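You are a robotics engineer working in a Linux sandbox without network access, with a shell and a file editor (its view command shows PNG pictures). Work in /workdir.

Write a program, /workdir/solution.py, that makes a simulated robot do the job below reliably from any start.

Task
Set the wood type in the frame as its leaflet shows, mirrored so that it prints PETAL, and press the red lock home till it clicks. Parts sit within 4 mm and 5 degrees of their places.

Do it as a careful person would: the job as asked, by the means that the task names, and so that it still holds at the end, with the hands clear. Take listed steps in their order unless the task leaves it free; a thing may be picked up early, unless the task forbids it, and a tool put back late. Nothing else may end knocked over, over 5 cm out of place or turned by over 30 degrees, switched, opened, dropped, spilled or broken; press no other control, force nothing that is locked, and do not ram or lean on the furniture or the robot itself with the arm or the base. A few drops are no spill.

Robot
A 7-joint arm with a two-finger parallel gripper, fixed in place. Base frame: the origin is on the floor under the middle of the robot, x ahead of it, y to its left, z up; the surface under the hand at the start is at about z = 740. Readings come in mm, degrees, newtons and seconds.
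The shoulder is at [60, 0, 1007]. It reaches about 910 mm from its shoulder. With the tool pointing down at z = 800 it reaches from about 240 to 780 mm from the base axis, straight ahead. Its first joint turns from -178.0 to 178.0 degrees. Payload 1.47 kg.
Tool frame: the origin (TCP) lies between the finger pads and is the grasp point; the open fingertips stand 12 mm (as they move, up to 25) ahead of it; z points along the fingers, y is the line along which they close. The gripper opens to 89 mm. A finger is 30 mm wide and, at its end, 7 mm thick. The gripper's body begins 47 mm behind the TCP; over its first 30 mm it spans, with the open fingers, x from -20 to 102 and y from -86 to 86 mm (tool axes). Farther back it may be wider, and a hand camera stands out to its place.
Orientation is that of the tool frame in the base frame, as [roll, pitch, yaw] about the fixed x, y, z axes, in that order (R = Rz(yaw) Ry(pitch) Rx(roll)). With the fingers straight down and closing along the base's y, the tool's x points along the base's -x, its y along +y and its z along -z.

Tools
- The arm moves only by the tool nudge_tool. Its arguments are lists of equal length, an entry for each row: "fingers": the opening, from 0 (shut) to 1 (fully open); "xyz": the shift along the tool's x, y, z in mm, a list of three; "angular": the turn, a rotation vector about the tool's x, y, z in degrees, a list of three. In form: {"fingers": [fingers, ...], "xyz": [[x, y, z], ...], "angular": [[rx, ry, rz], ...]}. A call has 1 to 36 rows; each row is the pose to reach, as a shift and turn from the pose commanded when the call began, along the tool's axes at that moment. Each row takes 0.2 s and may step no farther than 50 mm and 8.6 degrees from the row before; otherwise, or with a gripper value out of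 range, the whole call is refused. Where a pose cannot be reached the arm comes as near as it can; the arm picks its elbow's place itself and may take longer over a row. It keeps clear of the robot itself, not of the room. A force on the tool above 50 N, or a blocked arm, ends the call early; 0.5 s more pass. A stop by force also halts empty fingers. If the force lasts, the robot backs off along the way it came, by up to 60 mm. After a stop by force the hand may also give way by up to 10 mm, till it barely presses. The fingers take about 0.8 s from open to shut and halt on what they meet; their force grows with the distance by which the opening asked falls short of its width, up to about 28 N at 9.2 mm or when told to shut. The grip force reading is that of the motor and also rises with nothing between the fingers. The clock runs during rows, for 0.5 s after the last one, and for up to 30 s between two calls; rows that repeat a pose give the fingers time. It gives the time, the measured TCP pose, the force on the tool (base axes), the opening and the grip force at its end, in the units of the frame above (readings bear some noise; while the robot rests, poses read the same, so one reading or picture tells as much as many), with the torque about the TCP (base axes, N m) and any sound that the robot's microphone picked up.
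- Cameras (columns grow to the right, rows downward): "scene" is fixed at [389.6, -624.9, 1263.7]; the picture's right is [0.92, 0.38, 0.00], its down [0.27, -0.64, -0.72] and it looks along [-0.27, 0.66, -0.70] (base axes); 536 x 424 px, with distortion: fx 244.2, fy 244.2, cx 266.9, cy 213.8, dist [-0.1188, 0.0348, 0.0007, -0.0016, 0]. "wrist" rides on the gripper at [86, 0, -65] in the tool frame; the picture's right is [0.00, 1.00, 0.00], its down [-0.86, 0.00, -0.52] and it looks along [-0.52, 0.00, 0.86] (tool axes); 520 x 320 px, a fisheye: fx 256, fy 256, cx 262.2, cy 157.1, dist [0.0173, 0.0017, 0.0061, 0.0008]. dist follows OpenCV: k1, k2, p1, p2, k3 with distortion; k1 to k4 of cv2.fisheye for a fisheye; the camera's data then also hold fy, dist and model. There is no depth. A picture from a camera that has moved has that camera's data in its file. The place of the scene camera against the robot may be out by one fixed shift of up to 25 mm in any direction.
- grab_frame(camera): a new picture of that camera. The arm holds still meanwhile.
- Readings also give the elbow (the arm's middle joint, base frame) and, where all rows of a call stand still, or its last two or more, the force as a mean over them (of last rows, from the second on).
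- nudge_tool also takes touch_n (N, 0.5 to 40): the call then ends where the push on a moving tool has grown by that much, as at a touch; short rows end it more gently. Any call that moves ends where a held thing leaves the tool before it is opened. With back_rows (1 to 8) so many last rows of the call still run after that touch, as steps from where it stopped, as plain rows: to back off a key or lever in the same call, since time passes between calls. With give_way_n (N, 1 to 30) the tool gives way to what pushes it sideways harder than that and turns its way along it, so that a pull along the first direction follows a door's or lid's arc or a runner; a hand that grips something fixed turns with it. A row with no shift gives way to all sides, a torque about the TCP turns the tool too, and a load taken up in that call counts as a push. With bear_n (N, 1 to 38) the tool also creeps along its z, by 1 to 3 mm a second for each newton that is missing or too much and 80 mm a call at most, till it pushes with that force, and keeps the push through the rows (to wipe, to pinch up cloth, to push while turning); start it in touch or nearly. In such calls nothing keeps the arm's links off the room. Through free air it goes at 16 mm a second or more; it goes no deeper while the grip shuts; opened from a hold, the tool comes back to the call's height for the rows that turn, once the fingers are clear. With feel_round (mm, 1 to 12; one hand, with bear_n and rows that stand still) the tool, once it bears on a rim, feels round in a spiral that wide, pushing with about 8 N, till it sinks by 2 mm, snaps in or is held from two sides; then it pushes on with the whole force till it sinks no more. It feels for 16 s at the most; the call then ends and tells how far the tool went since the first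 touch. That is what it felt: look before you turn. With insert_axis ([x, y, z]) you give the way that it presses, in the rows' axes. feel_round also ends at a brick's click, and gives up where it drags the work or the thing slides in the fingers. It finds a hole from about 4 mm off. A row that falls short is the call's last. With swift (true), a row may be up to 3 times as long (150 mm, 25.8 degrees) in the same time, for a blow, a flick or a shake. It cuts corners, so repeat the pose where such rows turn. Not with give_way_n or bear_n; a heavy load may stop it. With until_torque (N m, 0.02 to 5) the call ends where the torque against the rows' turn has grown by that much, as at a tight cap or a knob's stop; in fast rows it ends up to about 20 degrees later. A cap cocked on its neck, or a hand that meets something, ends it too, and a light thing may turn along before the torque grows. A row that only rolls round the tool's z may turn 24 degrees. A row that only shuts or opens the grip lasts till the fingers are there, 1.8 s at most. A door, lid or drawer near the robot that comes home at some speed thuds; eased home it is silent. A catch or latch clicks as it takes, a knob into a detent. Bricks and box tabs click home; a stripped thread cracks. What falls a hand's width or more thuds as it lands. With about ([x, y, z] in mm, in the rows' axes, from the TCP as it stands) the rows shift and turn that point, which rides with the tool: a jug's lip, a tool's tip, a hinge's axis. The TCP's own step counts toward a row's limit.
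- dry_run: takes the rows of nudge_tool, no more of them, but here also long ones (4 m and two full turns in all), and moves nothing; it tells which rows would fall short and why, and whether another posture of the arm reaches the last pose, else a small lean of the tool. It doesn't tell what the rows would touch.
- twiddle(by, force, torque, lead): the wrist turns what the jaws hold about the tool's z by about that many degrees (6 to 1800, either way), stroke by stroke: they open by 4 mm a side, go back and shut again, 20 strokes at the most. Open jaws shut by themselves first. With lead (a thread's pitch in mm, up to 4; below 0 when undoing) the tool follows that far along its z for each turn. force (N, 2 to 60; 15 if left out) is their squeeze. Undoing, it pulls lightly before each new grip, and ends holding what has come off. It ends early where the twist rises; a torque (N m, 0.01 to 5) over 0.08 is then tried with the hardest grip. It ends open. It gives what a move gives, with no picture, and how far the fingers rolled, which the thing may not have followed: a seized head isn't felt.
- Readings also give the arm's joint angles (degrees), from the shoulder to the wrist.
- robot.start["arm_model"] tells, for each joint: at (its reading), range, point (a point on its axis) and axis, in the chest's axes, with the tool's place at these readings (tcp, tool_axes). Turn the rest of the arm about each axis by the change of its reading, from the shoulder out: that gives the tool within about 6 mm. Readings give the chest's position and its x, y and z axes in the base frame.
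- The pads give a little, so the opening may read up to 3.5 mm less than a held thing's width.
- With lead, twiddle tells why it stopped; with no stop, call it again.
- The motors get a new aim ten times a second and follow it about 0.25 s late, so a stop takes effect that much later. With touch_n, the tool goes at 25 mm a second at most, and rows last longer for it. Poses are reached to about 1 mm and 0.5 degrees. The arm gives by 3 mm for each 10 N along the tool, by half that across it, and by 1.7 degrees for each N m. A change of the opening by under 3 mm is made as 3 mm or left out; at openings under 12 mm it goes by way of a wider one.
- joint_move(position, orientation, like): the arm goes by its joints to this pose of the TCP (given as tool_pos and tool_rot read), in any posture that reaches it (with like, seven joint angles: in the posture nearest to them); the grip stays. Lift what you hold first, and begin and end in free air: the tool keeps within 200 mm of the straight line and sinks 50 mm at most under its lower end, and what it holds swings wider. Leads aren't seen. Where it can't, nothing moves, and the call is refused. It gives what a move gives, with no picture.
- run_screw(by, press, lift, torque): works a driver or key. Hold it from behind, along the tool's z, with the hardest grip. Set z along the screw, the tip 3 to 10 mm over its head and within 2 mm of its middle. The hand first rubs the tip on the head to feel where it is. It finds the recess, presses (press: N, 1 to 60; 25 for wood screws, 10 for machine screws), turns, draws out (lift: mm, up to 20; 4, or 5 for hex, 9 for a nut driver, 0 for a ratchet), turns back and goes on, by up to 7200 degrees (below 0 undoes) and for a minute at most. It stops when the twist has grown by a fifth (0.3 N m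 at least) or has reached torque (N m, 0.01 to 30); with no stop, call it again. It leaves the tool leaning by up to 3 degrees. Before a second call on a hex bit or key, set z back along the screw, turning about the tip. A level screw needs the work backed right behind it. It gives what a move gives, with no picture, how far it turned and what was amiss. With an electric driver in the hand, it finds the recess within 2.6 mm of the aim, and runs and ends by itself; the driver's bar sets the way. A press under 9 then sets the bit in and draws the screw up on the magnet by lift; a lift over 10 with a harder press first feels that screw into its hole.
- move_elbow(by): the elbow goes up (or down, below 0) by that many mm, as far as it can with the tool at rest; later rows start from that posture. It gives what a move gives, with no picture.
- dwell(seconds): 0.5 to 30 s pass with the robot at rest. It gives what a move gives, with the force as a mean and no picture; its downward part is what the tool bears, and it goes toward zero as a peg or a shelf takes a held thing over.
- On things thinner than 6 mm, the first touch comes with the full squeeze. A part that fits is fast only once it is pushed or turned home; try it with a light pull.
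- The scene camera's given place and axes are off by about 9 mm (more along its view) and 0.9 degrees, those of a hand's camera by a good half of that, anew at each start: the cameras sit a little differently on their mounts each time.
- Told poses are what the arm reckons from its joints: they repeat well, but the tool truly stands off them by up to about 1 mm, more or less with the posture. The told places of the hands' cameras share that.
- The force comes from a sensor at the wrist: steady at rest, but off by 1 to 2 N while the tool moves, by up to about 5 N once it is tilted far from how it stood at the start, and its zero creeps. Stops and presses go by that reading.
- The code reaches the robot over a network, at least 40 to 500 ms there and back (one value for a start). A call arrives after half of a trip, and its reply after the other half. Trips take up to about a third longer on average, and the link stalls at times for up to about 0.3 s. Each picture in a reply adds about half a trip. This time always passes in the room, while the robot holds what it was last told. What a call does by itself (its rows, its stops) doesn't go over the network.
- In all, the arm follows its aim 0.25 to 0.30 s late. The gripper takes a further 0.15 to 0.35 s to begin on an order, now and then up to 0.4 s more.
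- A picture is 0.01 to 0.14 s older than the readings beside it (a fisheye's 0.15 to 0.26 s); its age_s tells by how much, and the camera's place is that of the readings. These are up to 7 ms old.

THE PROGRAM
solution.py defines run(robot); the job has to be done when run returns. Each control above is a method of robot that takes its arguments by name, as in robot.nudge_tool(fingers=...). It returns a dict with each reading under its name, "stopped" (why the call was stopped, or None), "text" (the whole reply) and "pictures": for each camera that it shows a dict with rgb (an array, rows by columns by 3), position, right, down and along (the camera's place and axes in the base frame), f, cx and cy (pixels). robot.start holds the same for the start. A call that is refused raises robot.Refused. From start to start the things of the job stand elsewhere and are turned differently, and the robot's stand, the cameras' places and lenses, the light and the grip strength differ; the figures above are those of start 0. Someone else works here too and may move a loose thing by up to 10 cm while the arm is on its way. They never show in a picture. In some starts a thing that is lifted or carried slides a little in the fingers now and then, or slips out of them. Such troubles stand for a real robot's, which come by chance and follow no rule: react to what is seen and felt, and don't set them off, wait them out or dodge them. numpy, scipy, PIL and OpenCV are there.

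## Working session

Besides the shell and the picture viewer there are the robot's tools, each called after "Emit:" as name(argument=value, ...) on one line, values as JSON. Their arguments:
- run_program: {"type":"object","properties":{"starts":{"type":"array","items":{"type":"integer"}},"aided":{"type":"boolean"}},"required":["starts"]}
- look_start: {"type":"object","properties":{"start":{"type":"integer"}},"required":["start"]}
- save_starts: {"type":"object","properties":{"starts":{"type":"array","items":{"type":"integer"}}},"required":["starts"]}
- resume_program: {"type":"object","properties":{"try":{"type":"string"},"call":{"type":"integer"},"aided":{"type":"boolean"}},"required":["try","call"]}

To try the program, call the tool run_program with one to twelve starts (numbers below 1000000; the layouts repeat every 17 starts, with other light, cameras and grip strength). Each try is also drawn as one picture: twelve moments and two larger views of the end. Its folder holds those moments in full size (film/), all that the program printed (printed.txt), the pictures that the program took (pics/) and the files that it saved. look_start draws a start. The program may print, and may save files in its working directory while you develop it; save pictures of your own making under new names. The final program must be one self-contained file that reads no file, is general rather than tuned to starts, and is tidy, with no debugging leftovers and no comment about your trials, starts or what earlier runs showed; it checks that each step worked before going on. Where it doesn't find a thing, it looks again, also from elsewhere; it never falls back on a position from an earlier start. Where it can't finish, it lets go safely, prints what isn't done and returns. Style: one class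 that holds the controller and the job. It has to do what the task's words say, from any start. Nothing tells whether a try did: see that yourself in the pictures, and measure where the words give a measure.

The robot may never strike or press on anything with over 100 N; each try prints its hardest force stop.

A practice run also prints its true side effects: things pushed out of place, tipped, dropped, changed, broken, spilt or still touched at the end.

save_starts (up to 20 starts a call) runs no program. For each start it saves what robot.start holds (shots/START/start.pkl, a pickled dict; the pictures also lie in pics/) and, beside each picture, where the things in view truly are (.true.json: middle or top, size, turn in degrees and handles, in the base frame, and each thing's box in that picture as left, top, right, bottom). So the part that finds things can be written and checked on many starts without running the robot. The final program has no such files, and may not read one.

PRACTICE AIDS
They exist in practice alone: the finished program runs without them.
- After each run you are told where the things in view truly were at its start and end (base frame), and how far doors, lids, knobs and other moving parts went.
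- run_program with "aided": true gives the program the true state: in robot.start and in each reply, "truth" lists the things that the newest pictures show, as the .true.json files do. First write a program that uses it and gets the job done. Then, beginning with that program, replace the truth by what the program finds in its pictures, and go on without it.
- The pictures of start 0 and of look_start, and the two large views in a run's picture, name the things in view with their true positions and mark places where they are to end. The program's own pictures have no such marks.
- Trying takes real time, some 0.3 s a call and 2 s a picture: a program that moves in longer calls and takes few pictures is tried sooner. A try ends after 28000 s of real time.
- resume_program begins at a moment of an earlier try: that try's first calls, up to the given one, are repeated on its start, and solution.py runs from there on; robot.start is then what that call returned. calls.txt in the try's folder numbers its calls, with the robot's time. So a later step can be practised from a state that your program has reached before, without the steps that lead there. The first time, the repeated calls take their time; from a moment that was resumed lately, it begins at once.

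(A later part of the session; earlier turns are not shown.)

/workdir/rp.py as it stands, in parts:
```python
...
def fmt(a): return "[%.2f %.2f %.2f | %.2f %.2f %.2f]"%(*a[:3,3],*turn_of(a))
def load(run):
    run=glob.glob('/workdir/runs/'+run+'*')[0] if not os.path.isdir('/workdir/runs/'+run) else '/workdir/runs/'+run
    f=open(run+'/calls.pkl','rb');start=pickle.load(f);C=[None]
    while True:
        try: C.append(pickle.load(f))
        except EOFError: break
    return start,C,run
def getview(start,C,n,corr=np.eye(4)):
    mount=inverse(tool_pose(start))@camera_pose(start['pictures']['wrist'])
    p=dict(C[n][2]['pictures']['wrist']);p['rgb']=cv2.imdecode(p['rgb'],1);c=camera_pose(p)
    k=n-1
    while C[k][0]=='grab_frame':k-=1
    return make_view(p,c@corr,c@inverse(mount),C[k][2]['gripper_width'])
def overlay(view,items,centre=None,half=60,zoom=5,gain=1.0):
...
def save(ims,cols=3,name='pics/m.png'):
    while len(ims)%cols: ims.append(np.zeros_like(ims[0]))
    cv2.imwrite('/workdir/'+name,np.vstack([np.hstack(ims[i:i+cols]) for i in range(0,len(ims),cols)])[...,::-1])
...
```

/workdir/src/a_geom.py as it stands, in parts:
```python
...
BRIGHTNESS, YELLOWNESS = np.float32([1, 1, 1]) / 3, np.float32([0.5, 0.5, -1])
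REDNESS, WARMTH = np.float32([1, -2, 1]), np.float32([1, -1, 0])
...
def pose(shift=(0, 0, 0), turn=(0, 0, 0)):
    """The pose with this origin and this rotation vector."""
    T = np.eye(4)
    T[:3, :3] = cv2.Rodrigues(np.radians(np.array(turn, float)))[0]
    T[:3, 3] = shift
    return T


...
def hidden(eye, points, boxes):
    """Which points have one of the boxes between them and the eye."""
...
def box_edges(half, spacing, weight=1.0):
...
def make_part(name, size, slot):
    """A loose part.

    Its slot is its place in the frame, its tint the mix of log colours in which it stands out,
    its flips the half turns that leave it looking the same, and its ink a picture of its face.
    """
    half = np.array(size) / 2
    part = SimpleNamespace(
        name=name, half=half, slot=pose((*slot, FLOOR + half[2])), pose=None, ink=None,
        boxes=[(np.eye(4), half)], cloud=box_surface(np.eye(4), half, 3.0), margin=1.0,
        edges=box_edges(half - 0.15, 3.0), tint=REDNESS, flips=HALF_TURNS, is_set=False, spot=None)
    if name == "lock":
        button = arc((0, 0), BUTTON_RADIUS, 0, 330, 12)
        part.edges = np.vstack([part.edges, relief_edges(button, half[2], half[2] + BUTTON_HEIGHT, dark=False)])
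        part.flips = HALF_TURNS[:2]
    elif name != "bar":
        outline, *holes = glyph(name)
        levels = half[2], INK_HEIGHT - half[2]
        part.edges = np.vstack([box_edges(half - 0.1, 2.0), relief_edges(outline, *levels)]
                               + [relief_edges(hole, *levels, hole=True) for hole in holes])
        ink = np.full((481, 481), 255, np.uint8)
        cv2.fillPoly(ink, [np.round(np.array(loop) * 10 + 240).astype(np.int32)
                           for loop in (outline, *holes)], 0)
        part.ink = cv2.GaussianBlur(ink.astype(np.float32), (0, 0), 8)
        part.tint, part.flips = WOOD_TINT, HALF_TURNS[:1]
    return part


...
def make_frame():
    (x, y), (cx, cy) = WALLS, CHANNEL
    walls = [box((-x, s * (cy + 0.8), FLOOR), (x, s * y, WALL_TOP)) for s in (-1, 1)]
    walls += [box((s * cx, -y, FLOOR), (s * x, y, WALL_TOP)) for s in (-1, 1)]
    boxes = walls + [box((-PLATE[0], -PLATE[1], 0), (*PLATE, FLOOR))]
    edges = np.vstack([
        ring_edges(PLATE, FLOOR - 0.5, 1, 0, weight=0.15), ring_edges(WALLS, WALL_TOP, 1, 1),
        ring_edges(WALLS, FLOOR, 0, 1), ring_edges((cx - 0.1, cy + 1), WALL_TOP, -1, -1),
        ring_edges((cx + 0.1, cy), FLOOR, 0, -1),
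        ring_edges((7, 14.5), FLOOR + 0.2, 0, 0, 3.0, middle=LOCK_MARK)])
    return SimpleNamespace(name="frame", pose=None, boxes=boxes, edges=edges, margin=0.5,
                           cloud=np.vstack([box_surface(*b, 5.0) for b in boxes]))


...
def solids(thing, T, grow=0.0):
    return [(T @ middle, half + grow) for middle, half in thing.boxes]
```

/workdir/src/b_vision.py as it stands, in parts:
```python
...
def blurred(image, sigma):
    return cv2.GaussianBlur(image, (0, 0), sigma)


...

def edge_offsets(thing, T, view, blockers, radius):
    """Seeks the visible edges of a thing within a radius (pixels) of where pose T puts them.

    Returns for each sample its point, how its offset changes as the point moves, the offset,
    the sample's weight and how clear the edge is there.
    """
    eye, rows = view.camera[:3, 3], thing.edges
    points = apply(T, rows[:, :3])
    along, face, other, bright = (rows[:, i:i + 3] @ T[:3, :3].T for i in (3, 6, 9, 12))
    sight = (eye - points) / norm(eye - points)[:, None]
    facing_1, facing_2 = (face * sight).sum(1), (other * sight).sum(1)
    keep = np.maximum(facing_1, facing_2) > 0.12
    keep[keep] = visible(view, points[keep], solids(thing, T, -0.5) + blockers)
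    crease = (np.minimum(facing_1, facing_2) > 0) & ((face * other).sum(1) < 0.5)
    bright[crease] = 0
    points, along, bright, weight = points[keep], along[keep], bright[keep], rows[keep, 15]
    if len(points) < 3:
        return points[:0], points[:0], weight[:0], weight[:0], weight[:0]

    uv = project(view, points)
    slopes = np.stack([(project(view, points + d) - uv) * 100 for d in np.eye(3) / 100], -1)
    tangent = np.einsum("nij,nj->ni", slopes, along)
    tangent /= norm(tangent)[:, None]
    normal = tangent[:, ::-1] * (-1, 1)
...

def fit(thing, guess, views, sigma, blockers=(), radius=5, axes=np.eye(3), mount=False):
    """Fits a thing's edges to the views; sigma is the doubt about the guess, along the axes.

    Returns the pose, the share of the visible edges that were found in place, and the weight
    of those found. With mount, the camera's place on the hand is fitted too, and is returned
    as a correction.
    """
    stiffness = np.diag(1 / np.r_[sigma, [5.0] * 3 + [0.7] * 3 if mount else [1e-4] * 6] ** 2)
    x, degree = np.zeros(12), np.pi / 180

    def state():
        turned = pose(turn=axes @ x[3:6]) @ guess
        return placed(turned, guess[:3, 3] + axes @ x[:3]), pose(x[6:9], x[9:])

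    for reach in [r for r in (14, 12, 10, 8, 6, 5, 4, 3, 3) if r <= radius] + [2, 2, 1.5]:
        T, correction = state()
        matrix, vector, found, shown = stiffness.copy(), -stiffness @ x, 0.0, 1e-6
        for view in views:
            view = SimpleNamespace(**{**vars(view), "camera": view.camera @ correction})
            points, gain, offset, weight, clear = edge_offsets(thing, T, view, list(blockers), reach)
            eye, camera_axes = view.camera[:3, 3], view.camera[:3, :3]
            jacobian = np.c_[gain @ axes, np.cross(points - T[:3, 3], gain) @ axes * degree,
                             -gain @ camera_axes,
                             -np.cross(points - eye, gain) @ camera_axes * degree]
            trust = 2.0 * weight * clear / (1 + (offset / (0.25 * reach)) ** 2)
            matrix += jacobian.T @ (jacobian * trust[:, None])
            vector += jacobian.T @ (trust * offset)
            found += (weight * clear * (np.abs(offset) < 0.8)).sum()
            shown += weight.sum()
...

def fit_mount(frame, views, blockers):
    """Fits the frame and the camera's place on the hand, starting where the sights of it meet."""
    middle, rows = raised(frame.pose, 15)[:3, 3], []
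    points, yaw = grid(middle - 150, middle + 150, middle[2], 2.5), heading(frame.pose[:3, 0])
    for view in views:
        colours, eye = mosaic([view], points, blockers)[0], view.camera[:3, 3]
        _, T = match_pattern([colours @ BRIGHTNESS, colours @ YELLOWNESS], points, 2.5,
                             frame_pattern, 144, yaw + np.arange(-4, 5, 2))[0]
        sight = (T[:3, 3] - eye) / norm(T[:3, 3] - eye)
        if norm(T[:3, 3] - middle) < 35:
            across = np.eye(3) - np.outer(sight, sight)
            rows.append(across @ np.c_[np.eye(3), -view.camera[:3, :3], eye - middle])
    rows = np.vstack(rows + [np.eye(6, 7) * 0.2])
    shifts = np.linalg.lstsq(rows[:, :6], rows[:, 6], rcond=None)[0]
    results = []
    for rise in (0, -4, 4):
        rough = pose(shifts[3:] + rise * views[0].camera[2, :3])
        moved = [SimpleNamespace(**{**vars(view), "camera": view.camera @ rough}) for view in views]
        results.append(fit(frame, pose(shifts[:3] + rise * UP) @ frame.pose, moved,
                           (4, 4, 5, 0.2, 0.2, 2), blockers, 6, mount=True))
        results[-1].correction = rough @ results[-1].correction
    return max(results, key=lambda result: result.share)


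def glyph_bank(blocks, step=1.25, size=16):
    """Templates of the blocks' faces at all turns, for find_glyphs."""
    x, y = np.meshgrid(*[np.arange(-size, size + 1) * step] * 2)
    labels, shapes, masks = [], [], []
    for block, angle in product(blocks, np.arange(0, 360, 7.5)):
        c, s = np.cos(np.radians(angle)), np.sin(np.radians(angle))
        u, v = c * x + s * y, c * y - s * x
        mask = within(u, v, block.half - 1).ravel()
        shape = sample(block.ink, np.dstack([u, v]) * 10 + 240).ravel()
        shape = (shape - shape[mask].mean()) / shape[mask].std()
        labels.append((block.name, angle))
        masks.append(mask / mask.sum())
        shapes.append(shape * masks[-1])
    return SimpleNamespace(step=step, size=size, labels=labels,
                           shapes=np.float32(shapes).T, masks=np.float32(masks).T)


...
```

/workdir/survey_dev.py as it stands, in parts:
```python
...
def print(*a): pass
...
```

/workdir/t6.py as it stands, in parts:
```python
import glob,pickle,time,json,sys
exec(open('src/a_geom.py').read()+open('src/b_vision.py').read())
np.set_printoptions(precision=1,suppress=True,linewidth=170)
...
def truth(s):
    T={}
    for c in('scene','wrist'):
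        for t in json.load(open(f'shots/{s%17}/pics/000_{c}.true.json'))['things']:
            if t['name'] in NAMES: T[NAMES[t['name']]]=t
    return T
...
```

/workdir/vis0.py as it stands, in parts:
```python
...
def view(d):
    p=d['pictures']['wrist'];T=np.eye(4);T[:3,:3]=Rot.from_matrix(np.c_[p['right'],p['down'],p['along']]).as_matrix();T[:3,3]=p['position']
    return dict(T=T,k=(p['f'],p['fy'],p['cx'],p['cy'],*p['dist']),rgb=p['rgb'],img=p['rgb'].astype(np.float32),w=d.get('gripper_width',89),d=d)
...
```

Emit:
run_program(starts=[18,19,20,21,23,25,26,27,28])

```text
start 18: the program ran to its end; ended at 61 s after 35 calls; force stops 0; side effects: none; picture: runs/009_start18/film.png
truly, at the start (base frame, mm): type frame middle [629.0, 18.0, 749.0], turned -78.0 degrees; fern ornament block middle [574.0, -259.0, 758.0], turned 81.0 degrees; letter l block middle [698.0, 343.0, 758.0], turned -45.0 degrees; letter a block middle [613.0, 357.0, 758.0], turned -47.0 degrees; letter t block middle [483.0, 330.0, 752.0], turned -113.0 degrees; letter e block middle [798.0, -264.0, 752.0], turned 76.0 degrees; letter p block middle [580.0, 267.0, 758.0], turned -10.0 degrees; tulip ornament block middle [659.0, 263.0, 758.0], turned -92.0 degrees; spacing bar middle [660.0, -245.0, 754.0], turned -90.0 degrees; red spring lock middle [537.0, -340.0, 755.0], turned -154.0 degrees; type lock board middle [615.0, -245.0, 744.0], turned -90.0 degrees
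truly, at the end (base frame, mm): type frame middle [629.0, 18.0, 749.0], turned -78.0 degrees; fern ornament block middle [574.0, -259.0, 758.0], turned 81.0 degrees; letter l block middle [698.0, 343.0, 758.0], turned -45.0 degrees; letter a block middle [613.0, 357.0, 758.0], turned -47.0 degrees; letter t block middle [483.0, 330.0, 752.0], turned -113.0 degrees; letter e block middle [798.0, -264.0, 752.0], turned 76.0 degrees; letter p block middle [580.0, 267.0, 758.0], turned -10.0 degrees; tulip ornament block middle [659.0, 263.0, 758.0], turned -92.0 degrees; spacing bar middle [660.0, -245.0, 754.0], turned -90.0 degrees; red spring lock middle [537.0, -340.0, 755.0], turned -154.0 degrees; type setting leaflet middle [856.0, 50.0, 873.0], turned -94.0 degrees; type block board middle [620.0, 299.0, 744.0], turned -92.0 degrees; type lock board middle [615.0, -245.0, 744.0], turned -90.0 degrees

start 19: the program ran to its end; ended at 243 s after 127 calls; force stops 0; side effects: none; picture: runs/009_start19/film.png
truly, at the start (base frame, mm): type frame middle [583.0, -36.0, 749.0], turned 135.0 degrees; fern ornament block middle [570.0, -295.0, 758.0], turned -90.0 degrees; letter l block middle [493.0, 418.0, 752.0], turned 65.0 degrees; letter a block middle [625.0, 268.0, 758.0], turned 141.0 degrees; letter t block middle [421.0, 115.0, 752.0], turned -11.0 degrees; letter e block middle [552.0, -201.0, 758.0], turned 117.0 degrees; letter p block middle [593.0, 199.0, 758.0], turned 96.0 degrees; tulip ornament block middle [655.0, 190.0, 758.0], turned -90.0 degrees; spacing bar middle [660.0, -295.0, 754.0], turned -90.0 degrees; red spring lock middle [598.0, -488.0, 749.0], turned 30.0 degrees; type lock board middle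 [615.0, -295.0, 744.0], turned -90.0 degrees; type block board middle [615.0, 225.0, 744.0], turned -90.0 degrees
truly, at the end (base frame, mm): type frame middle [496.0, -36.0, 749.0], turned 136.0 degrees; fern ornament block middle [570.0, -295.0, 758.0], turned -90.0 degrees; letter l block middle [493.0, 418.0, 752.0], turned 65.0 degrees; letter a block middle [625.0, 268.0, 758.0], turned 141.0 degrees; letter t block middle [421.0, 115.0, 752.0], turned -11.0 degrees; letter e block middle [552.0, -201.0, 758.0], turned 117.0 degrees; letter p block middle [593.0, 199.0, 758.0], turned 96.0 degrees; tulip ornament block middle [655.0, 190.0, 758.0], turned -90.0 degrees; spacing bar middle [660.0, -295.0, 754.0], turned -90.0 degrees; red spring lock middle [598.0, -488.0, 749.0], turned 30.0 degrees; type block board middle [615.0, 225.0, 744.0], turned -90.0 degrees

start 20: the program ran to its end; ended at 192 s after 105 calls; force stops 0; side effects: none; picture: runs/009_start20/film.png
truly, at the start (base frame, mm): type frame middle [590.0, 32.0, 749.0], turned -29.0 degrees; fern ornament block middle [573.0, -260.0, 758.0], turned -90.0 degrees; letter l block middle [678.0, -120.0, 752.0], turned -4.0 degrees; letter a block middle [605.0, 359.0, 758.0], turned -87.0 degrees; letter t block middle [807.0, 303.0, 752.0], turned -28.0 degrees; letter e block middle [744.0, -249.0, 752.0], turned -52.0 degrees; letter p block middle [567.0, 286.0, 758.0], turned -87.0 degrees; tulip ornament block middle [629.0, 250.0, 758.0], turned -132.0 degrees; spacing bar middle [663.0, -260.0, 754.0], turned -90.0 degrees; red spring lock middle [365.0, -246.0, 749.0], turned -168.0 degrees; type lock board middle [618.0, -260.0, 744.0],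 turned -90.0 degrees; type setting leaflet middle [854.0, 38.0, 873.0], turned -90.0 degrees
truly, at the end (base frame, mm): type frame middle [590.0, 32.0, 749.0], turned -29.0 degrees; fern ornament block middle [573.0, -260.0, 758.0], turned -90.0 degrees; letter l block middle [678.0, -120.0, 752.0], turned -4.0 degrees; letter a block middle [605.0, 359.0, 758.0], turned -87.0 degrees; letter t block middle [807.0, 303.0, 752.0], turned -28.0 degrees; letter e block middle [744.0, -249.0, 752.0], turned -52.0 degrees; letter p block middle [567.0, 286.0, 758.0], turned -87.0 degrees; tulip ornament block middle [629.0, 250.0, 758.0], turned -132.0 degrees; spacing bar middle [663.0, -260.0, 754.0], turned -90.0 degrees; red spring lock middle [365.0, -246.0, 749.0], turned -168.0 degrees; type block board middle [602.0, 289.0, 744.0], turned -87.0 degrees; type setting leaflet middle [854.0, 38.0, 873.0], turned -90.0 degrees; type lock board middle [618.0, -260.0, 744.0], turned -90.0 degrees
Not done: the frame and its leaflet can't be found. Still to set: bar, fern, L, A, T, E, P, tulip, lock; the lock isn't home.

start 21: the program ran to its end; ended at 104 s after 58 calls; force stops 0; side effects: none; picture: runs/009_start21/film.png
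truly, at the start (base frame, mm): type frame middle [623.0, -22.0, 749.0], turned 78.0 degrees; fern ornament block middle [578.0, -283.0, 758.0], turned -77.0 degrees; letter l block middle [784.0, 268.0, 752.0], turned -33.0 degrees; letter a block middle [601.0, 305.0, 758.0], turned 31.0 degrees; letter t block middle [652.0, 411.0, 752.0], turned -106.0 degrees; letter e block middle [471.0, -132.0, 752.0], turned 41.0 degrees; letter p block middle [570.0, 225.0, 758.0], turned -90.0 degrees; tulip ornament block middle [642.0, 197.0, 758.0], turned 47.0 degrees; spacing bar middle [660.0, -295.0, 754.0], turned -90.0 degrees; red spring lock middle [445.0, -417.0, 749.0], turned -149.0 degrees; type block board middle [615.0, 225.0, 744.0], turned -90.0 degrees
truly, at the end (base frame, mm): type frame middle [623.0, -22.0, 749.0], turned 78.0 degrees; fern ornament block middle [578.0, -283.0, 758.0], turned -77.0 degrees; letter l block middle [784.0, 268.0, 752.0], turned -33.0 degrees; letter a block middle [601.0, 305.0, 758.0], turned 31.0 degrees; letter t block middle [652.0, 411.0, 752.0], turned -106.0 degrees; letter e block middle [471.0, -132.0, 752.0], turned 41.0 degrees; letter p block middle [570.0, 225.0, 758.0], turned -90.0 degrees; tulip ornament block middle [642.0, 197.0, 758.0], turned 47.0 degrees; spacing bar middle [660.0, -295.0, 754.0], turned -90.0 degrees; red spring lock middle [445.0, -417.0, 749.0], turned -149.0 degrees; type block board middle [615.0, 225.0, 744.0], turned -90.0 degrees

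start 23: the program ran to its end; ended at 113 s after 58 calls; force stops 0; side effects: none; picture: runs/009_start23/film.png
truly, at the start (base frame, mm): type frame middle [666.0, -76.0, 749.0], turned 13.0 degrees; fern ornament block middle [711.0, -271.0, 758.0], turned -135.0 degrees; letter l block middle [635.0, 169.0, 759.0], turned -90.0 degrees; letter a block middle [780.0, 296.0, 758.0], turned 108.0 degrees; letter t block middle [563.0, 101.0, 752.0], turned 79.0 degrees; letter e block middle [716.0, 40.0, 752.0], turned -162.0 degrees; letter p block middle [670.0, 225.0, 758.0], turned -90.0 degrees; tulip ornament block middle [755.0, 190.0, 758.0], turned -90.0 degrees; spacing bar middle [760.0, -295.0, 754.0], turned -90.0 degrees; red spring lock middle [584.0, -287.0, 749.0], turned 118.0 degrees
truly, at the end (base frame, mm): letter l block middle [635.0, 169.0, 759.0], turned -90.0 degrees; letter a block middle [780.0, 296.0, 758.0], turned 108.0 degrees; letter p block middle [670.0, 225.0, 758.0], turned -90.0 degrees; tulip ornament block middle [755.0, 190.0, 758.0], turned -90.0 degrees

start 25: the program ran to its end; ended at 56 s after 35 calls; force stops 0; side effects: none; picture: runs/009_start25/film.png
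truly, at the start (base frame, mm): type frame middle [618.0, -18.0, 749.0], turned -155.0 degrees; fern ornament block middle [622.0, -277.0, 758.0], turned -10.0 degrees; letter l block middle [706.0, 163.0, 758.0], turned -104.0 degrees; letter a block middle [710.0, 294.0, 758.0], turned -68.0 degrees; letter t block middle [548.0, 199.0, 757.0], turned 127.0 degrees; letter e block middle [721.0, -142.0, 752.0], turned 137.0 degrees; letter p block middle [646.0, 216.0, 758.0], turned -5.0 degrees; tulip ornament block middle [701.0, 207.0, 758.0], turned -85.0 degrees; spacing bar middle [663.0, -298.0, 754.0], turned 88.0 degrees; red spring lock middle [629.0, -460.0, 749.0], turned 80.0 degrees; type block board middle [658.0, 238.0, 744.0], turned -85.0 degrees
truly, at the end (base frame, mm): type frame middle [618.0, -18.0, 749.0], turned -155.0 degrees; fern ornament block middle [622.0, -277.0, 758.0], turned -10.0 degrees; letter l block middle [706.0, 163.0, 758.0], turned -104.0 degrees; letter a block middle [710.0, 294.0, 758.0], turned -68.0 degrees; letter t block middle [548.0, 199.0, 757.0], turned 127.0 degrees; letter e block middle [721.0, -142.0, 752.0], turned 137.0 degrees; letter p block middle [646.0, 216.0, 758.0], turned -5.0 degrees; tulip ornament block middle [701.0, 207.0, 758.0], turned -85.0 degrees; spacing bar middle [663.0, -298.0, 754.0], turned 88.0 degrees; red spring lock middle [629.0, -460.0, 749.0], turned 80.0 degrees; type block board middle [658.0, 238.0, 744.0], turned -85.0 degrees; type lock board middle [665.0, -295.0, 744.0], turned -90.0 degrees; type setting leaflet middle [920.0, -3.0, 873.0], turned -93.0 degrees

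start 26: the program ran to its end; ended at 112 s after 58 calls; force stops 0; side effects: none; picture: runs/009_start26/film.png
truly, at the start (base frame, mm): type frame middle [544.0, 14.0, 749.0], turned -75.0 degrees; fern ornament block middle [520.0, -245.0, 758.0], turned -90.0 degrees; letter l block middle [331.0, 216.0, 752.0], turned -7.0 degrees; letter a block middle [590.0, 357.0, 758.0], turned 83.0 degrees; letter t block middle [782.0, 257.0, 752.0], turned -147.0 degrees; letter e block middle [401.0, -70.0, 752.0], turned 152.0 degrees; letter p block middle [520.0, 275.0, 758.0], turned -90.0 degrees; tulip ornament block middle [571.0, 236.0, 758.0], turned 93.0 degrees; spacing bar middle [610.0, -245.0, 754.0], turned -90.0 degrees; red spring lock middle [611.0, -417.0, 749.0], turned 173.0 degrees; type lock board middle [565.0, -245.0, 744.0], turned -90.0 degrees; type setting leaflet middle [822.0, -17.0, 873.0], turned -81.0 degrees; green t-shirt middle [576.0, -562.0, 772.0], its own corners (two of the hem, then the upper outer ends) [[581.0, -641.0, 741.0], [572.0, -569.0, 741.0], [674.0, -512.0, 741.0], [499.0, -617.0, 741.0]], the middle of its top edge [598.0, -478.0, 745.0], 20% lying open
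truly, at the end (base frame, mm): type frame middle [544.0, 14.0, 749.0], turned -75.0 degrees; letter l block middle [331.0, 216.0, 752.0], turned -7.0 degrees; letter a block middle [590.0, 357.0, 758.0], turned 83.0 degrees; letter t block middle [782.0, 257.0, 752.0], turned -147.0 degrees; letter p block middle [520.0, 275.0, 758.0], turned -90.0 degrees; tulip ornament block middle [571.0, 236.0, 758.0], turned 93.0 degrees; spacing bar middle [610.0, -245.0, 754.0], turned -90.0 degrees; red spring lock middle [611.0, -417.0, 749.0], turned 173.0 degrees; type block board middle [565.0, 275.0, 744.0], turned -90.0 degrees

start 27: the program ran to its end; ended at 61 s after 35 calls; force stops 0; side effects: none; picture: runs/009_start27/film.png
truly, at the start (base frame, mm): type frame middle [670.0, 14.0, 749.0], turned -83.0 degrees; fern ornament block middle [616.0, -202.0, 758.0], turned -27.0 degrees; letter l block middle [541.0, -64.0, 752.0], turned -171.0 degrees; letter a block middle [678.0, 288.0, 758.0], turned 1.0 degrees; letter t block middle [592.0, 466.0, 752.0], turned 83.0 degrees; letter e block middle [457.0, -121.0, 752.0], turned -163.0 degrees; letter p block middle [646.0, 239.0, 758.0], turned 91.0 degrees; tulip ornament block middle [700.0, 237.0, 758.0], turned -88.0 degrees; spacing bar middle [710.0, -245.0, 754.0], turned -90.0 degrees; red spring lock middle [669.0, -337.0, 755.0], turned -101.0 degrees
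truly, at the end (base frame, mm): type frame middle [670.0, 14.0, 749.0], turned -83.0 degrees; fern ornament block middle [616.0, -202.0, 758.0], turned -27.0 degrees; letter l block middle [541.0, -64.0, 752.0], turned -171.0 degrees; letter a block middle [678.0, 288.0, 758.0], turned 1.0 degrees; letter t block middle [592.0, 466.0, 752.0], turned 83.0 degrees; letter e block middle [457.0, -121.0, 752.0], turned -163.0 degrees; letter p block middle [646.0, 239.0, 758.0], turned 91.0 degrees; tulip ornament block middle [700.0, 237.0, 758.0], turned -88.0 degrees; spacing bar middle [710.0, -245.0, 754.0], turned -90.0 degrees; red spring lock middle [669.0, -337.0, 755.0], turned -101.0 degrees; type block board middle [658.0, 270.0, 744.0], turned -88.0 degrees; type setting leaflet middle [917.0, 32.0, 873.0], turned -90.0 degrees; type lock board middle [665.0, -245.0, 744.0], turned -90.0 degrees

start 28: the program ran to its end; ended at 202 s after 105 calls; force stops 0; side effects: none; picture: runs/009_start28/film.png
truly, at the start (base frame, mm): type frame middle [619.0, -32.0, 749.0], turned -77.0 degrees; fern ornament block middle [620.0, -295.0, 758.0], turned -90.0 degrees; letter l block middle [763.0, 65.0, 752.0], turned -64.0 degrees; letter a block middle [681.0, 289.0, 758.0], turned 65.0 degrees; letter t block middle [462.0, 350.0, 752.0], turned 57.0 degrees; letter e block middle [395.0, -116.0, 752.0], turned -22.0 degrees; letter p block middle [620.0, 225.0, 758.0], turned -90.0 degrees; tulip ornament block middle [671.0, 199.0, 758.0], turned 157.0 degrees; spacing bar middle [714.0, -312.0, 754.0], turned -109.0 degrees; red spring lock middle [660.0, -475.0, 749.0], turned -88.0 degrees; type block board middle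 [665.0, 225.0, 744.0], turned -90.0 degrees
truly, at the end (base frame, mm): type frame middle [619.0, -32.0, 749.0], turned -77.0 degrees; fern ornament block middle [620.0, -295.0, 758.0], turned -90.0 degrees; letter l block middle [763.0, 65.0, 752.0], turned -64.0 degrees; letter a block middle [681.0, 289.0, 758.0], turned 65.0 degrees; letter t block middle [462.0, 350.0, 752.0], turned 57.0 degrees; letter e block middle [395.0, -116.0, 752.0], turned -22.0 degrees; letter p block middle [620.0, 225.0, 758.0], turned -90.0 degrees; tulip ornament block middle [671.0, 199.0, 758.0], turned 157.0 degrees; spacing bar middle [714.0, -312.0, 754.0], turned -109.0 degrees; red spring lock middle [660.0, -475.0, 749.0], turned -88.0 degrees; type block board middle [665.0, 225.0, 744.0], turned -90.0 degrees; type lock board middle [665.0, -295.0, 744.0], turned -90.0 degrees; type setting leaflet middle [907.0, -37.0, 873.0], turned -89.0 degrees
Not done: the frame and its leaflet can't be found. Still to set: bar, fern, L, A, T, E, P, tulip, lock; the lock isn't home.
```

```bash
cd /workdir && for d in runs/009_*; do echo $d; grep -v " seen \|leaflet" $d/log.txt | cut -c1-130; done
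```

```text
runs/009_start18
 23    37 frame 0.73 [634.0 16.0 755.0 | 0.0 0.0 100.0]
 35    61 calib 6 0.79 [629.6 17.8 737.9 | 0.0 0.2 -78.1] [2.9 -1.5 -1.1 | -0.3 -0.4 0.1]
 35    61 END cpu 15
runs/009_start19
 23    37 frame 0.79 [582.0 -36.0 755.0 | 0.0 0.0 135.0]
 35    62 calib 6 0.14 [583.2 -34.3 740.3 | -0.1 0.3 137.1] [-1.6 1.5 1.4 | 0.4 0.2 -1.0]
 58   100 frame 0.54 [582.0 -36.0 755.0 | 0.0 0.0 135.0]
 70   126 calib 6 0.15 [582.9 -34.7 739.1 | 0.4 0.0 136.6] [-1.6 0.3 0.9 | 0.2 0.3 -0.6]
 92   161 frame 0.73 [498.0 -36.0 755.0 | 0.0 0.0 135.0]
104   186 calib 6 0.71 [494.7 -37.1 739.6 | -0.1 0.2 135.9] [-0.0 0.7 4.6 | 0.3 -0.1 0.2]
127   243 END cpu 32
runs/009_start20
 23    36 frame 0.7 [590.0 28.0 755.0 | 0.0 0.0 150.0]
 35    61 calib 6 0.58 [590.6 31.0 736.4 | -0.2 0.1 -29.3] [-2.2 5.4 15.3 | 1.2 0.6 0.5]
 58   100 frame 0.69 [590.0 32.0 755.0 | 0.0 0.0 155.0]
 70   127 calib 6 0.3 [588.7 32.1 745.0 | -0.4 -0.2 -27.6] [0.9 4.4 21.6 | -1.4 -0.7 -0.4]
 92   163 frame 0.69 [590.0 32.0 755.0 | 0.0 0.0 155.0]
104   189 calib 6 0.31 [589.0 31.8 745.2 | -0.4 -0.2 -27.2] [1.8 4.4 21.5 | -1.4 -1.0 -0.6]
105   192 END cpu 10
runs/009_start21
 23    32 frame 0.73 [622.0 -24.0 755.0 | 0.0 0.0 80.0]
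 35    56 calib 6 0.88 [624.0 -22.8 738.6 | -0.1 0.0 78.3] [-1.5 1.7 4.6 | 0.7 -0.2 -0.1]
 58   104 END cpu 23
runs/009_start23
 23    36 frame 0.75 [666.0 -80.0 755.0 | 0.0 0.0 15.0]
 35    62 calib 6 0.62 [664.7 -76.4 747.6 | -0.1 -0.1 16.8] [-5.4 3.3 1.3 | -0.0 1.5 -3.5]
 58   113 END cpu 26
runs/009_start25
 23    33 frame 0.71 [626.0 -28.0 755.0 | 0.0 0.0 25.0]
 35    56 calib 6 0.67 [619.4 -20.6 736.8 | 0.2 -0.0 -154.8] [-0.0 3.5 4.6 | -0.1 0.9 -0.2]
 35    56 END cpu 14
runs/009_start26
 23    37 frame 0.6 [546.0 16.0 755.0 | 0.0 0.0 105.0]
 35    61 calib 6 0.63 [543.5 13.2 738.4 | 0.1 0.0 -75.4] [-0.1 5.5 -10.4 | 0.2 0.2 0.1]
 58   112 END cpu 19
runs/009_start27
 23    36 frame 0.69 [670.0 20.0 755.0 | 0.0 0.0 95.0]
 35    61 calib 6 0.79 [669.7 14.1 739.7 | 0.0 0.0 -83.3] [0.8 -9.4 6.7 | -0.2 0.1 0.5]
 35    61 END cpu 15
runs/009_start28
 23    37 frame 0.72 [614.0 -36.0 755.0 | 0.0 0.0 105.0]
 35    64 calib 6 0.36 [619.2 -31.7 742.8 | -0.6 0.4 -76.4] [-8.5 2.6 0.3 | -0.6 1.8 -1.0]
 58   106 frame 0.68 [618.0 -28.0 755.0 | 0.0 0.0 105.0]
 70   133 calib 6 0.23 [619.5 -31.6 746.7 | -0.4 -0.2 -75.8] [-2.5 13.2 16.5 | 1.1 -0.1 -0.4]
 92   172 frame 0.68 [618.0 -28.0 755.0 | 0.0 0.0 105.0]
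104   199 calib 6 0.23 [619.3 -32.0 746.2 | -0.3 -0.1 -75.7] [-2.5 12.2 17.3 | 0.8 0.0 -0.3]
105   202 END cpu 10
```

```bash
cd /workdir && cat > t9.py <<'E'
from rp import *
ims=[]
for run,P in (('009_start28',pose((619,-32,740),(0,0,-77))),('009_start20',pose((590,32,740),(0,0,-29)))):
    start,C,run=load(run)
    for n in range(25,36,2):
        ims.append(overlay(getview(start,C,n),[(FRAME,P,(0,255,0))],zoom=1))
save(ims)
E
python3 t9.py
```

```text
(no output)
```

View /workdir/pics/m.png

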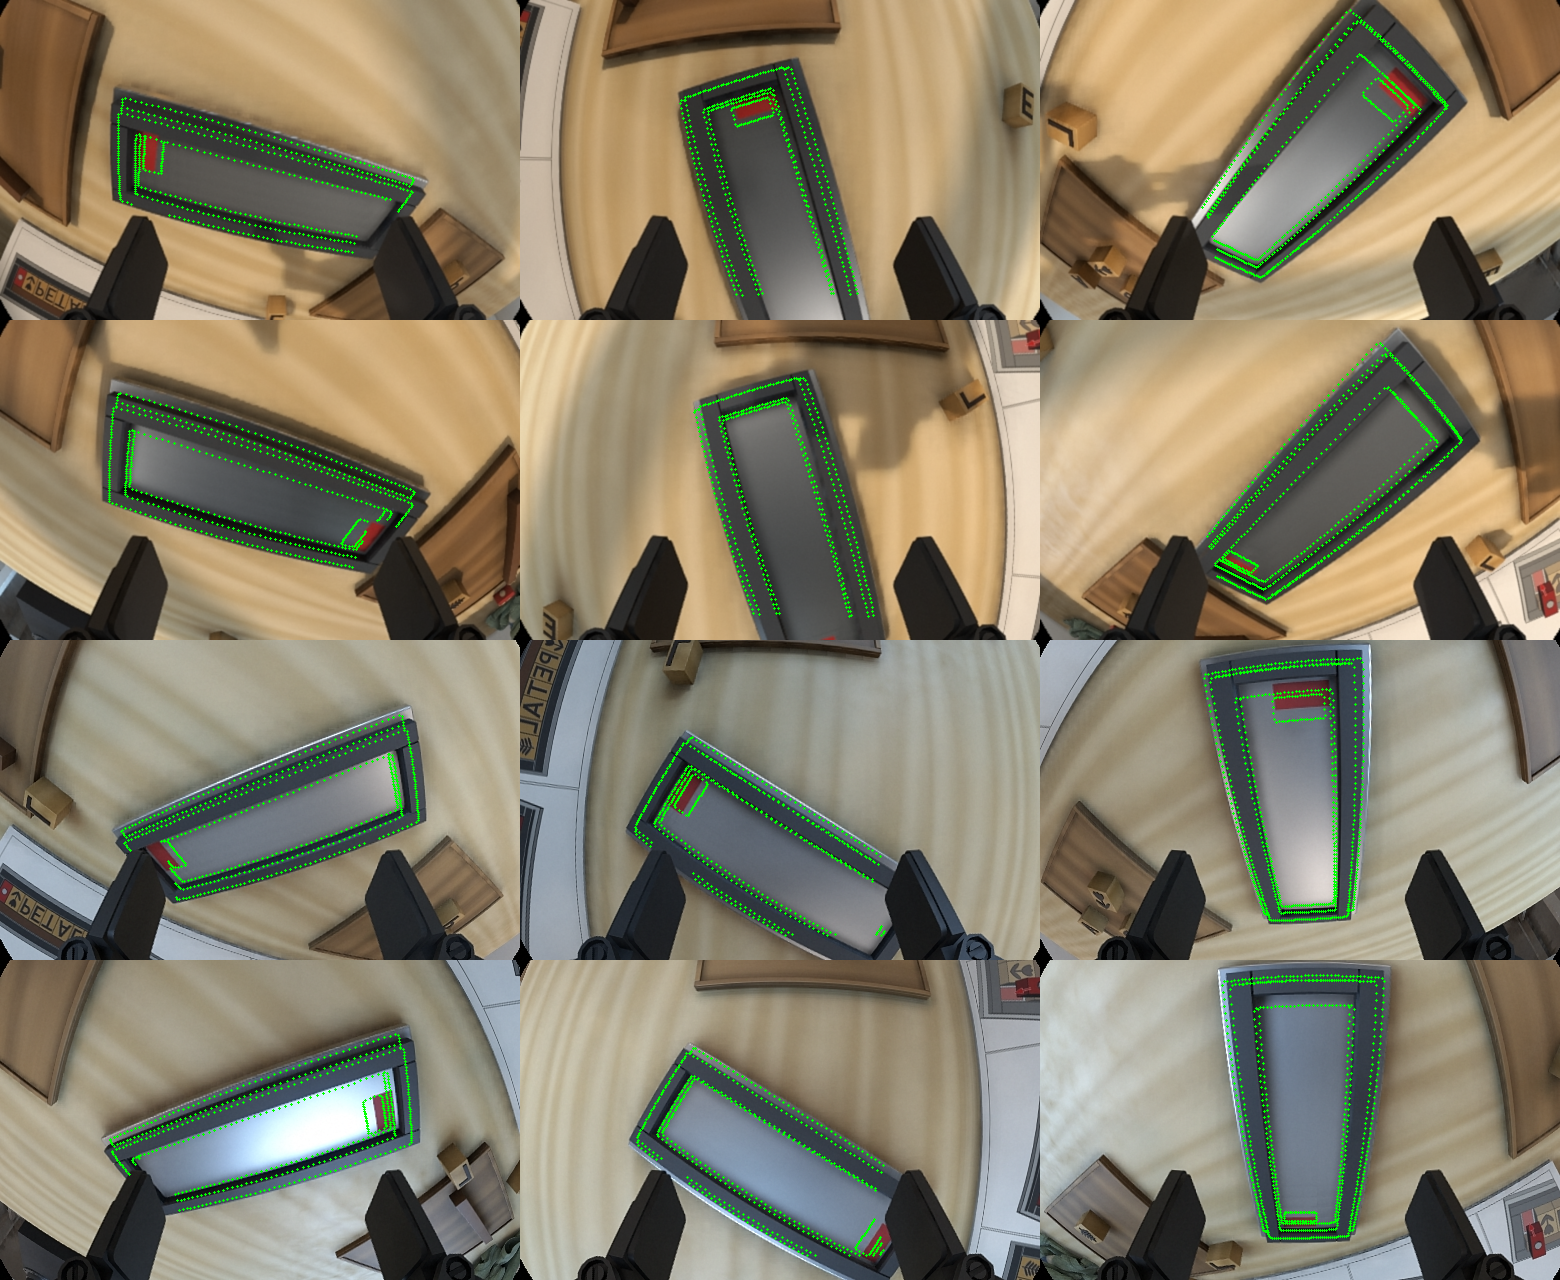

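```bash
cd /workdir && python3 - <<'E'
b=open('src/b_vision.py').read()
old=b[b.index('def fit_mount('):b.index('def glyph_bank(')]
b=b.replace(old,'')
b=b.replace('''def edge_offsets(thing, T, view, blockers, radius):
    """Seeks the visible edges of a thing within a radius (pixels) of where pose T puts them.
''','''def edge_offsets(thing, T, view, blockers, radius, outline=False):
    """Seeks the visible edges of a thing within a radius (pixels) of where pose T puts them.
''')
b=b.replace('''    eye, rows = view.camera[:3, 3], thing.edges
''','''    eye, rows = view.camera[:3, 3], thing.hull if outline else thing.edges
''')
b=b.replace('''    crease = (np.minimum(facing_1, facing_2) > 0) & ((face * other).sum(1) < 0.5)
    bright[crease] = 0
''','''    if outline:
        keep &= ~hidden(eye, points - 100 * sight, solids(thing, T, -0.3))
        bright = -face - other
    else:
        bright[(np.minimum(facing_1, facing_2) > 0) & ((face * other).sum(1) < 0.5)] = 0
''')
b=b.replace('''def fit(thing, guess, views, sigma, blockers=(), radius=5, axes=np.eye(3), mount=False):''','''def altered(view, **changes):
    return SimpleNamespace(**{**vars(view), **changes})


def fit(thing, guess, views, sigma, blockers=(), radius=5, axes=np.eye(3), mount=False,
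        outline=False):''')
b=b.replace('''    as a correction.
    """
''','''    as a correction. With outline, only the rim of the thing's patch of tint is fitted, which
    is coarser but is found from farther off.
    """
    if outline:
        views = [altered(view, image=blurred(np.log(view.image + 8) @ thing.tint, 1.2)[..., None]
                         * np.float32([120] * 3), grain=0.0) for view in views]
''')
b=b.replace('''            view = SimpleNamespace(**{**vars(view), "camera": view.camera @ correction})
            points, gain, offset, weight, clear = edge_offsets(thing, T, view, list(blockers), reach)
''','''            view = altered(view, camera=view.camera @ correction)
            points, gain, offset, weight, clear = edge_offsets(
                thing, T, view, list(blockers), reach, outline)
''')
b=b.replace("for r in (14, 12, 10, 8, 6, 5, 4, 3, 3) if r <= radius]","for r in (20, 16, 12, 10, 8, 6, 5, 4, 3, 3) if r <= radius]")
open('src/b_vision.py','w').write(b)
a=open('src/a_geom.py').read()
a=a.replace('''    return SimpleNamespace(name="frame", pose=None, boxes=boxes, edges=edges, margin=0.5,
''','''    hull = np.vstack([box_edges(half, 5.0) + np.r_[T[:3, 3], np.zeros(13)] for T, half in boxes])
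    return SimpleNamespace(name="frame", pose=None, boxes=boxes, edges=edges, hull=hull,
                           tint=-YELLOWNESS, margin=0.5,
''')
a=a.replace("edges=box_edges(half - 0.15, 3.0), tint=REDNESS,","edges=box_edges(half - 0.15, 3.0), hull=box_edges(half, 3.0),\n        tint=REDNESS,")
open('src/a_geom.py','w').write(a)
E
cat > t10.py <<'E'
from rp import *
import time
exec(open('t6.py').read().split("MOUNT=")[0].split("np.set_print")[0].split("exec(")[0]+"NAMES"+open('t6.py').read().split("MOUNT=")[0].split("NAMES",1)[1])
rng=np.random.default_rng(0)
for d in sorted(glob.glob('runs/00[89]*')):
    start,C,run=load(os.path.basename(d));s=int(d.split('start')[1]);tr=truth(s)['frame']
    if s==19: tr['centre'][0]=496;tr['yaw']=136
    n0=94 if s==19 else 25
    V=[getview(start,C,n) for n in range(n0,n0+11,2)]
    for k in range(2):
        t=time.time()
        P=pose((*(tr['centre'][:2]+rng.normal(0,5,2)),740),(0,0,tr['yaw']+rng.normal(0,2)))
        r=fit(FRAME,P,V,(10,10,5,.2,.2,3),[],20,mount=True,outline=True)
        W=[altered(v,camera=v.camera@r.correction) for v in V]
        q=fit(FRAME,r.pose,W,(10,10,5,.2,.2,3),[],3,mount=True)
        print(s,'%.2f %.2f'%(r.share,q.share),(r.pose[:3,3]-[*tr['centre'][:2],740]).round(1),(q.pose[:3,3]-[*tr['centre'][:2],740]).round(1),fmt(r.correction@q.correction),'%.1fs'%(time.time()-t))
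E
python3 t10.py
```

```text
0 0.76 0.79 [ 0.7  0.2 -1.7] [ 0.8  0.  -0.9] [3.26 -4.65 7.19 | 0.77 -0.04 -0.44] 0.2s
0 0.76 0.79 [ 0.7  0.2 -1.7] [ 0.8  0.  -0.9] [3.26 -4.65 7.20 | 0.77 -0.04 -0.44] 0.2s
18 0.70 0.79 [ 0.3  0.1 -1.8] [ 0.5  0.  -1.7] [2.84 -1.02 -1.83 | -0.17 -0.38 0.13] 0.2s
18 0.69 0.79 [ 0.3  0.1 -1.8] [ 0.5  0.  -1.7] [2.85 -1.01 -1.83 | -0.17 -0.38 0.13] 0.2s
19 0.58 0.71 [-1.  -1.5 -0.1] [-1.  -1.3 -0.7] [0.51 0.48 4.60 | 0.25 -0.22 0.36] 0.2s
19 0.59 0.71 [-0.9 -1.5 -0.8] [-1.  -1.3 -0.7] [0.49 0.49 4.61 | 0.25 -0.22 0.35] 0.2s
20 0.69 0.81 [ 0.2 -0.4 -1. ] [ 0.3 -0.6 -1. ] [-2.57 2.91 11.89 | 0.58 0.63 -0.05] 0.2s
20 0.69 0.81 [ 0.2 -0.4 -1.1] [ 0.3 -0.6 -1. ] [-2.57 2.90 11.90 | 0.58 0.63 -0.05] 0.2s
21 0.68 0.88 [ 0.9 -0.7 -1.5] [ 1.  -0.8 -1.4] [-1.42 1.71 4.52 | 0.66 -0.21 -0.13] 0.2s
21 0.68 0.88 [ 0.9 -0.7 -1.6] [ 1.  -0.8 -1.4] [-1.42 1.71 4.52 | 0.66 -0.21 -0.13] 0.2s
23 0.69 0.79 [-1.5 -0.5  0.3] [-1.4 -0.3 -0.3] [-0.90 -0.86 8.20 | 0.08 0.40 -0.71] 0.2s
23 0.69 0.79 [-1.5 -0.5  0.2] [-1.4 -0.3 -0.3] [-0.91 -0.86 8.20 | 0.08 0.40 -0.71] 0.2s
25 0.61 0.78 [ 1.3 -2.7 -2.3] [ 1.  -2.7 -2.6] [0.17 4.47 4.49 | 0.14 0.83 0.08] 0.3s
25 0.62 0.78 [ 1.3 -2.7 -2.4] [ 0.9 -2.8 -2.6] [0.02 4.35 4.68 | 0.11 0.88 -0.00] 0.2s
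26 0.73 0.78 [-0.7 -0.3 -1.5] [-0.6 -0.6 -0.9] [1.48 5.19 -11.51 | 0.07 -0.20 0.48] 0.2s
26 0.73 0.78 [-0.7 -0.3 -1.5] [-0.6 -0.6 -0.9] [1.48 5.19 -11.51 | 0.07 -0.20 0.48] 0.2s
27 0.65 0.79 [-0.4  1.1 -1. ] [-0.4  0.5 -0.6] [1.25 -9.35 6.40 | -0.07 0.01 0.64] 0.2s
27 0.64 0.78 [-0.4  1.1 -0.8] [-0.4  0.5 -0.6] [1.22 -9.33 6.37 | -0.06 0.02 0.63] 0.2s
28 0.53 0.73 [ 0.4 -0.6  0.5] [ 0.1 -0.7 -1.4] [-5.42 0.02 16.74 | -0.16 0.44 -0.78] 0.2s
28 0.59 0.74 [ 0.1 -0.5 -1. ] [ 0.1 -0.8 -1.4] [-5.36 0.02 16.94 | -0.17 0.41 -0.82] 0.2s
```

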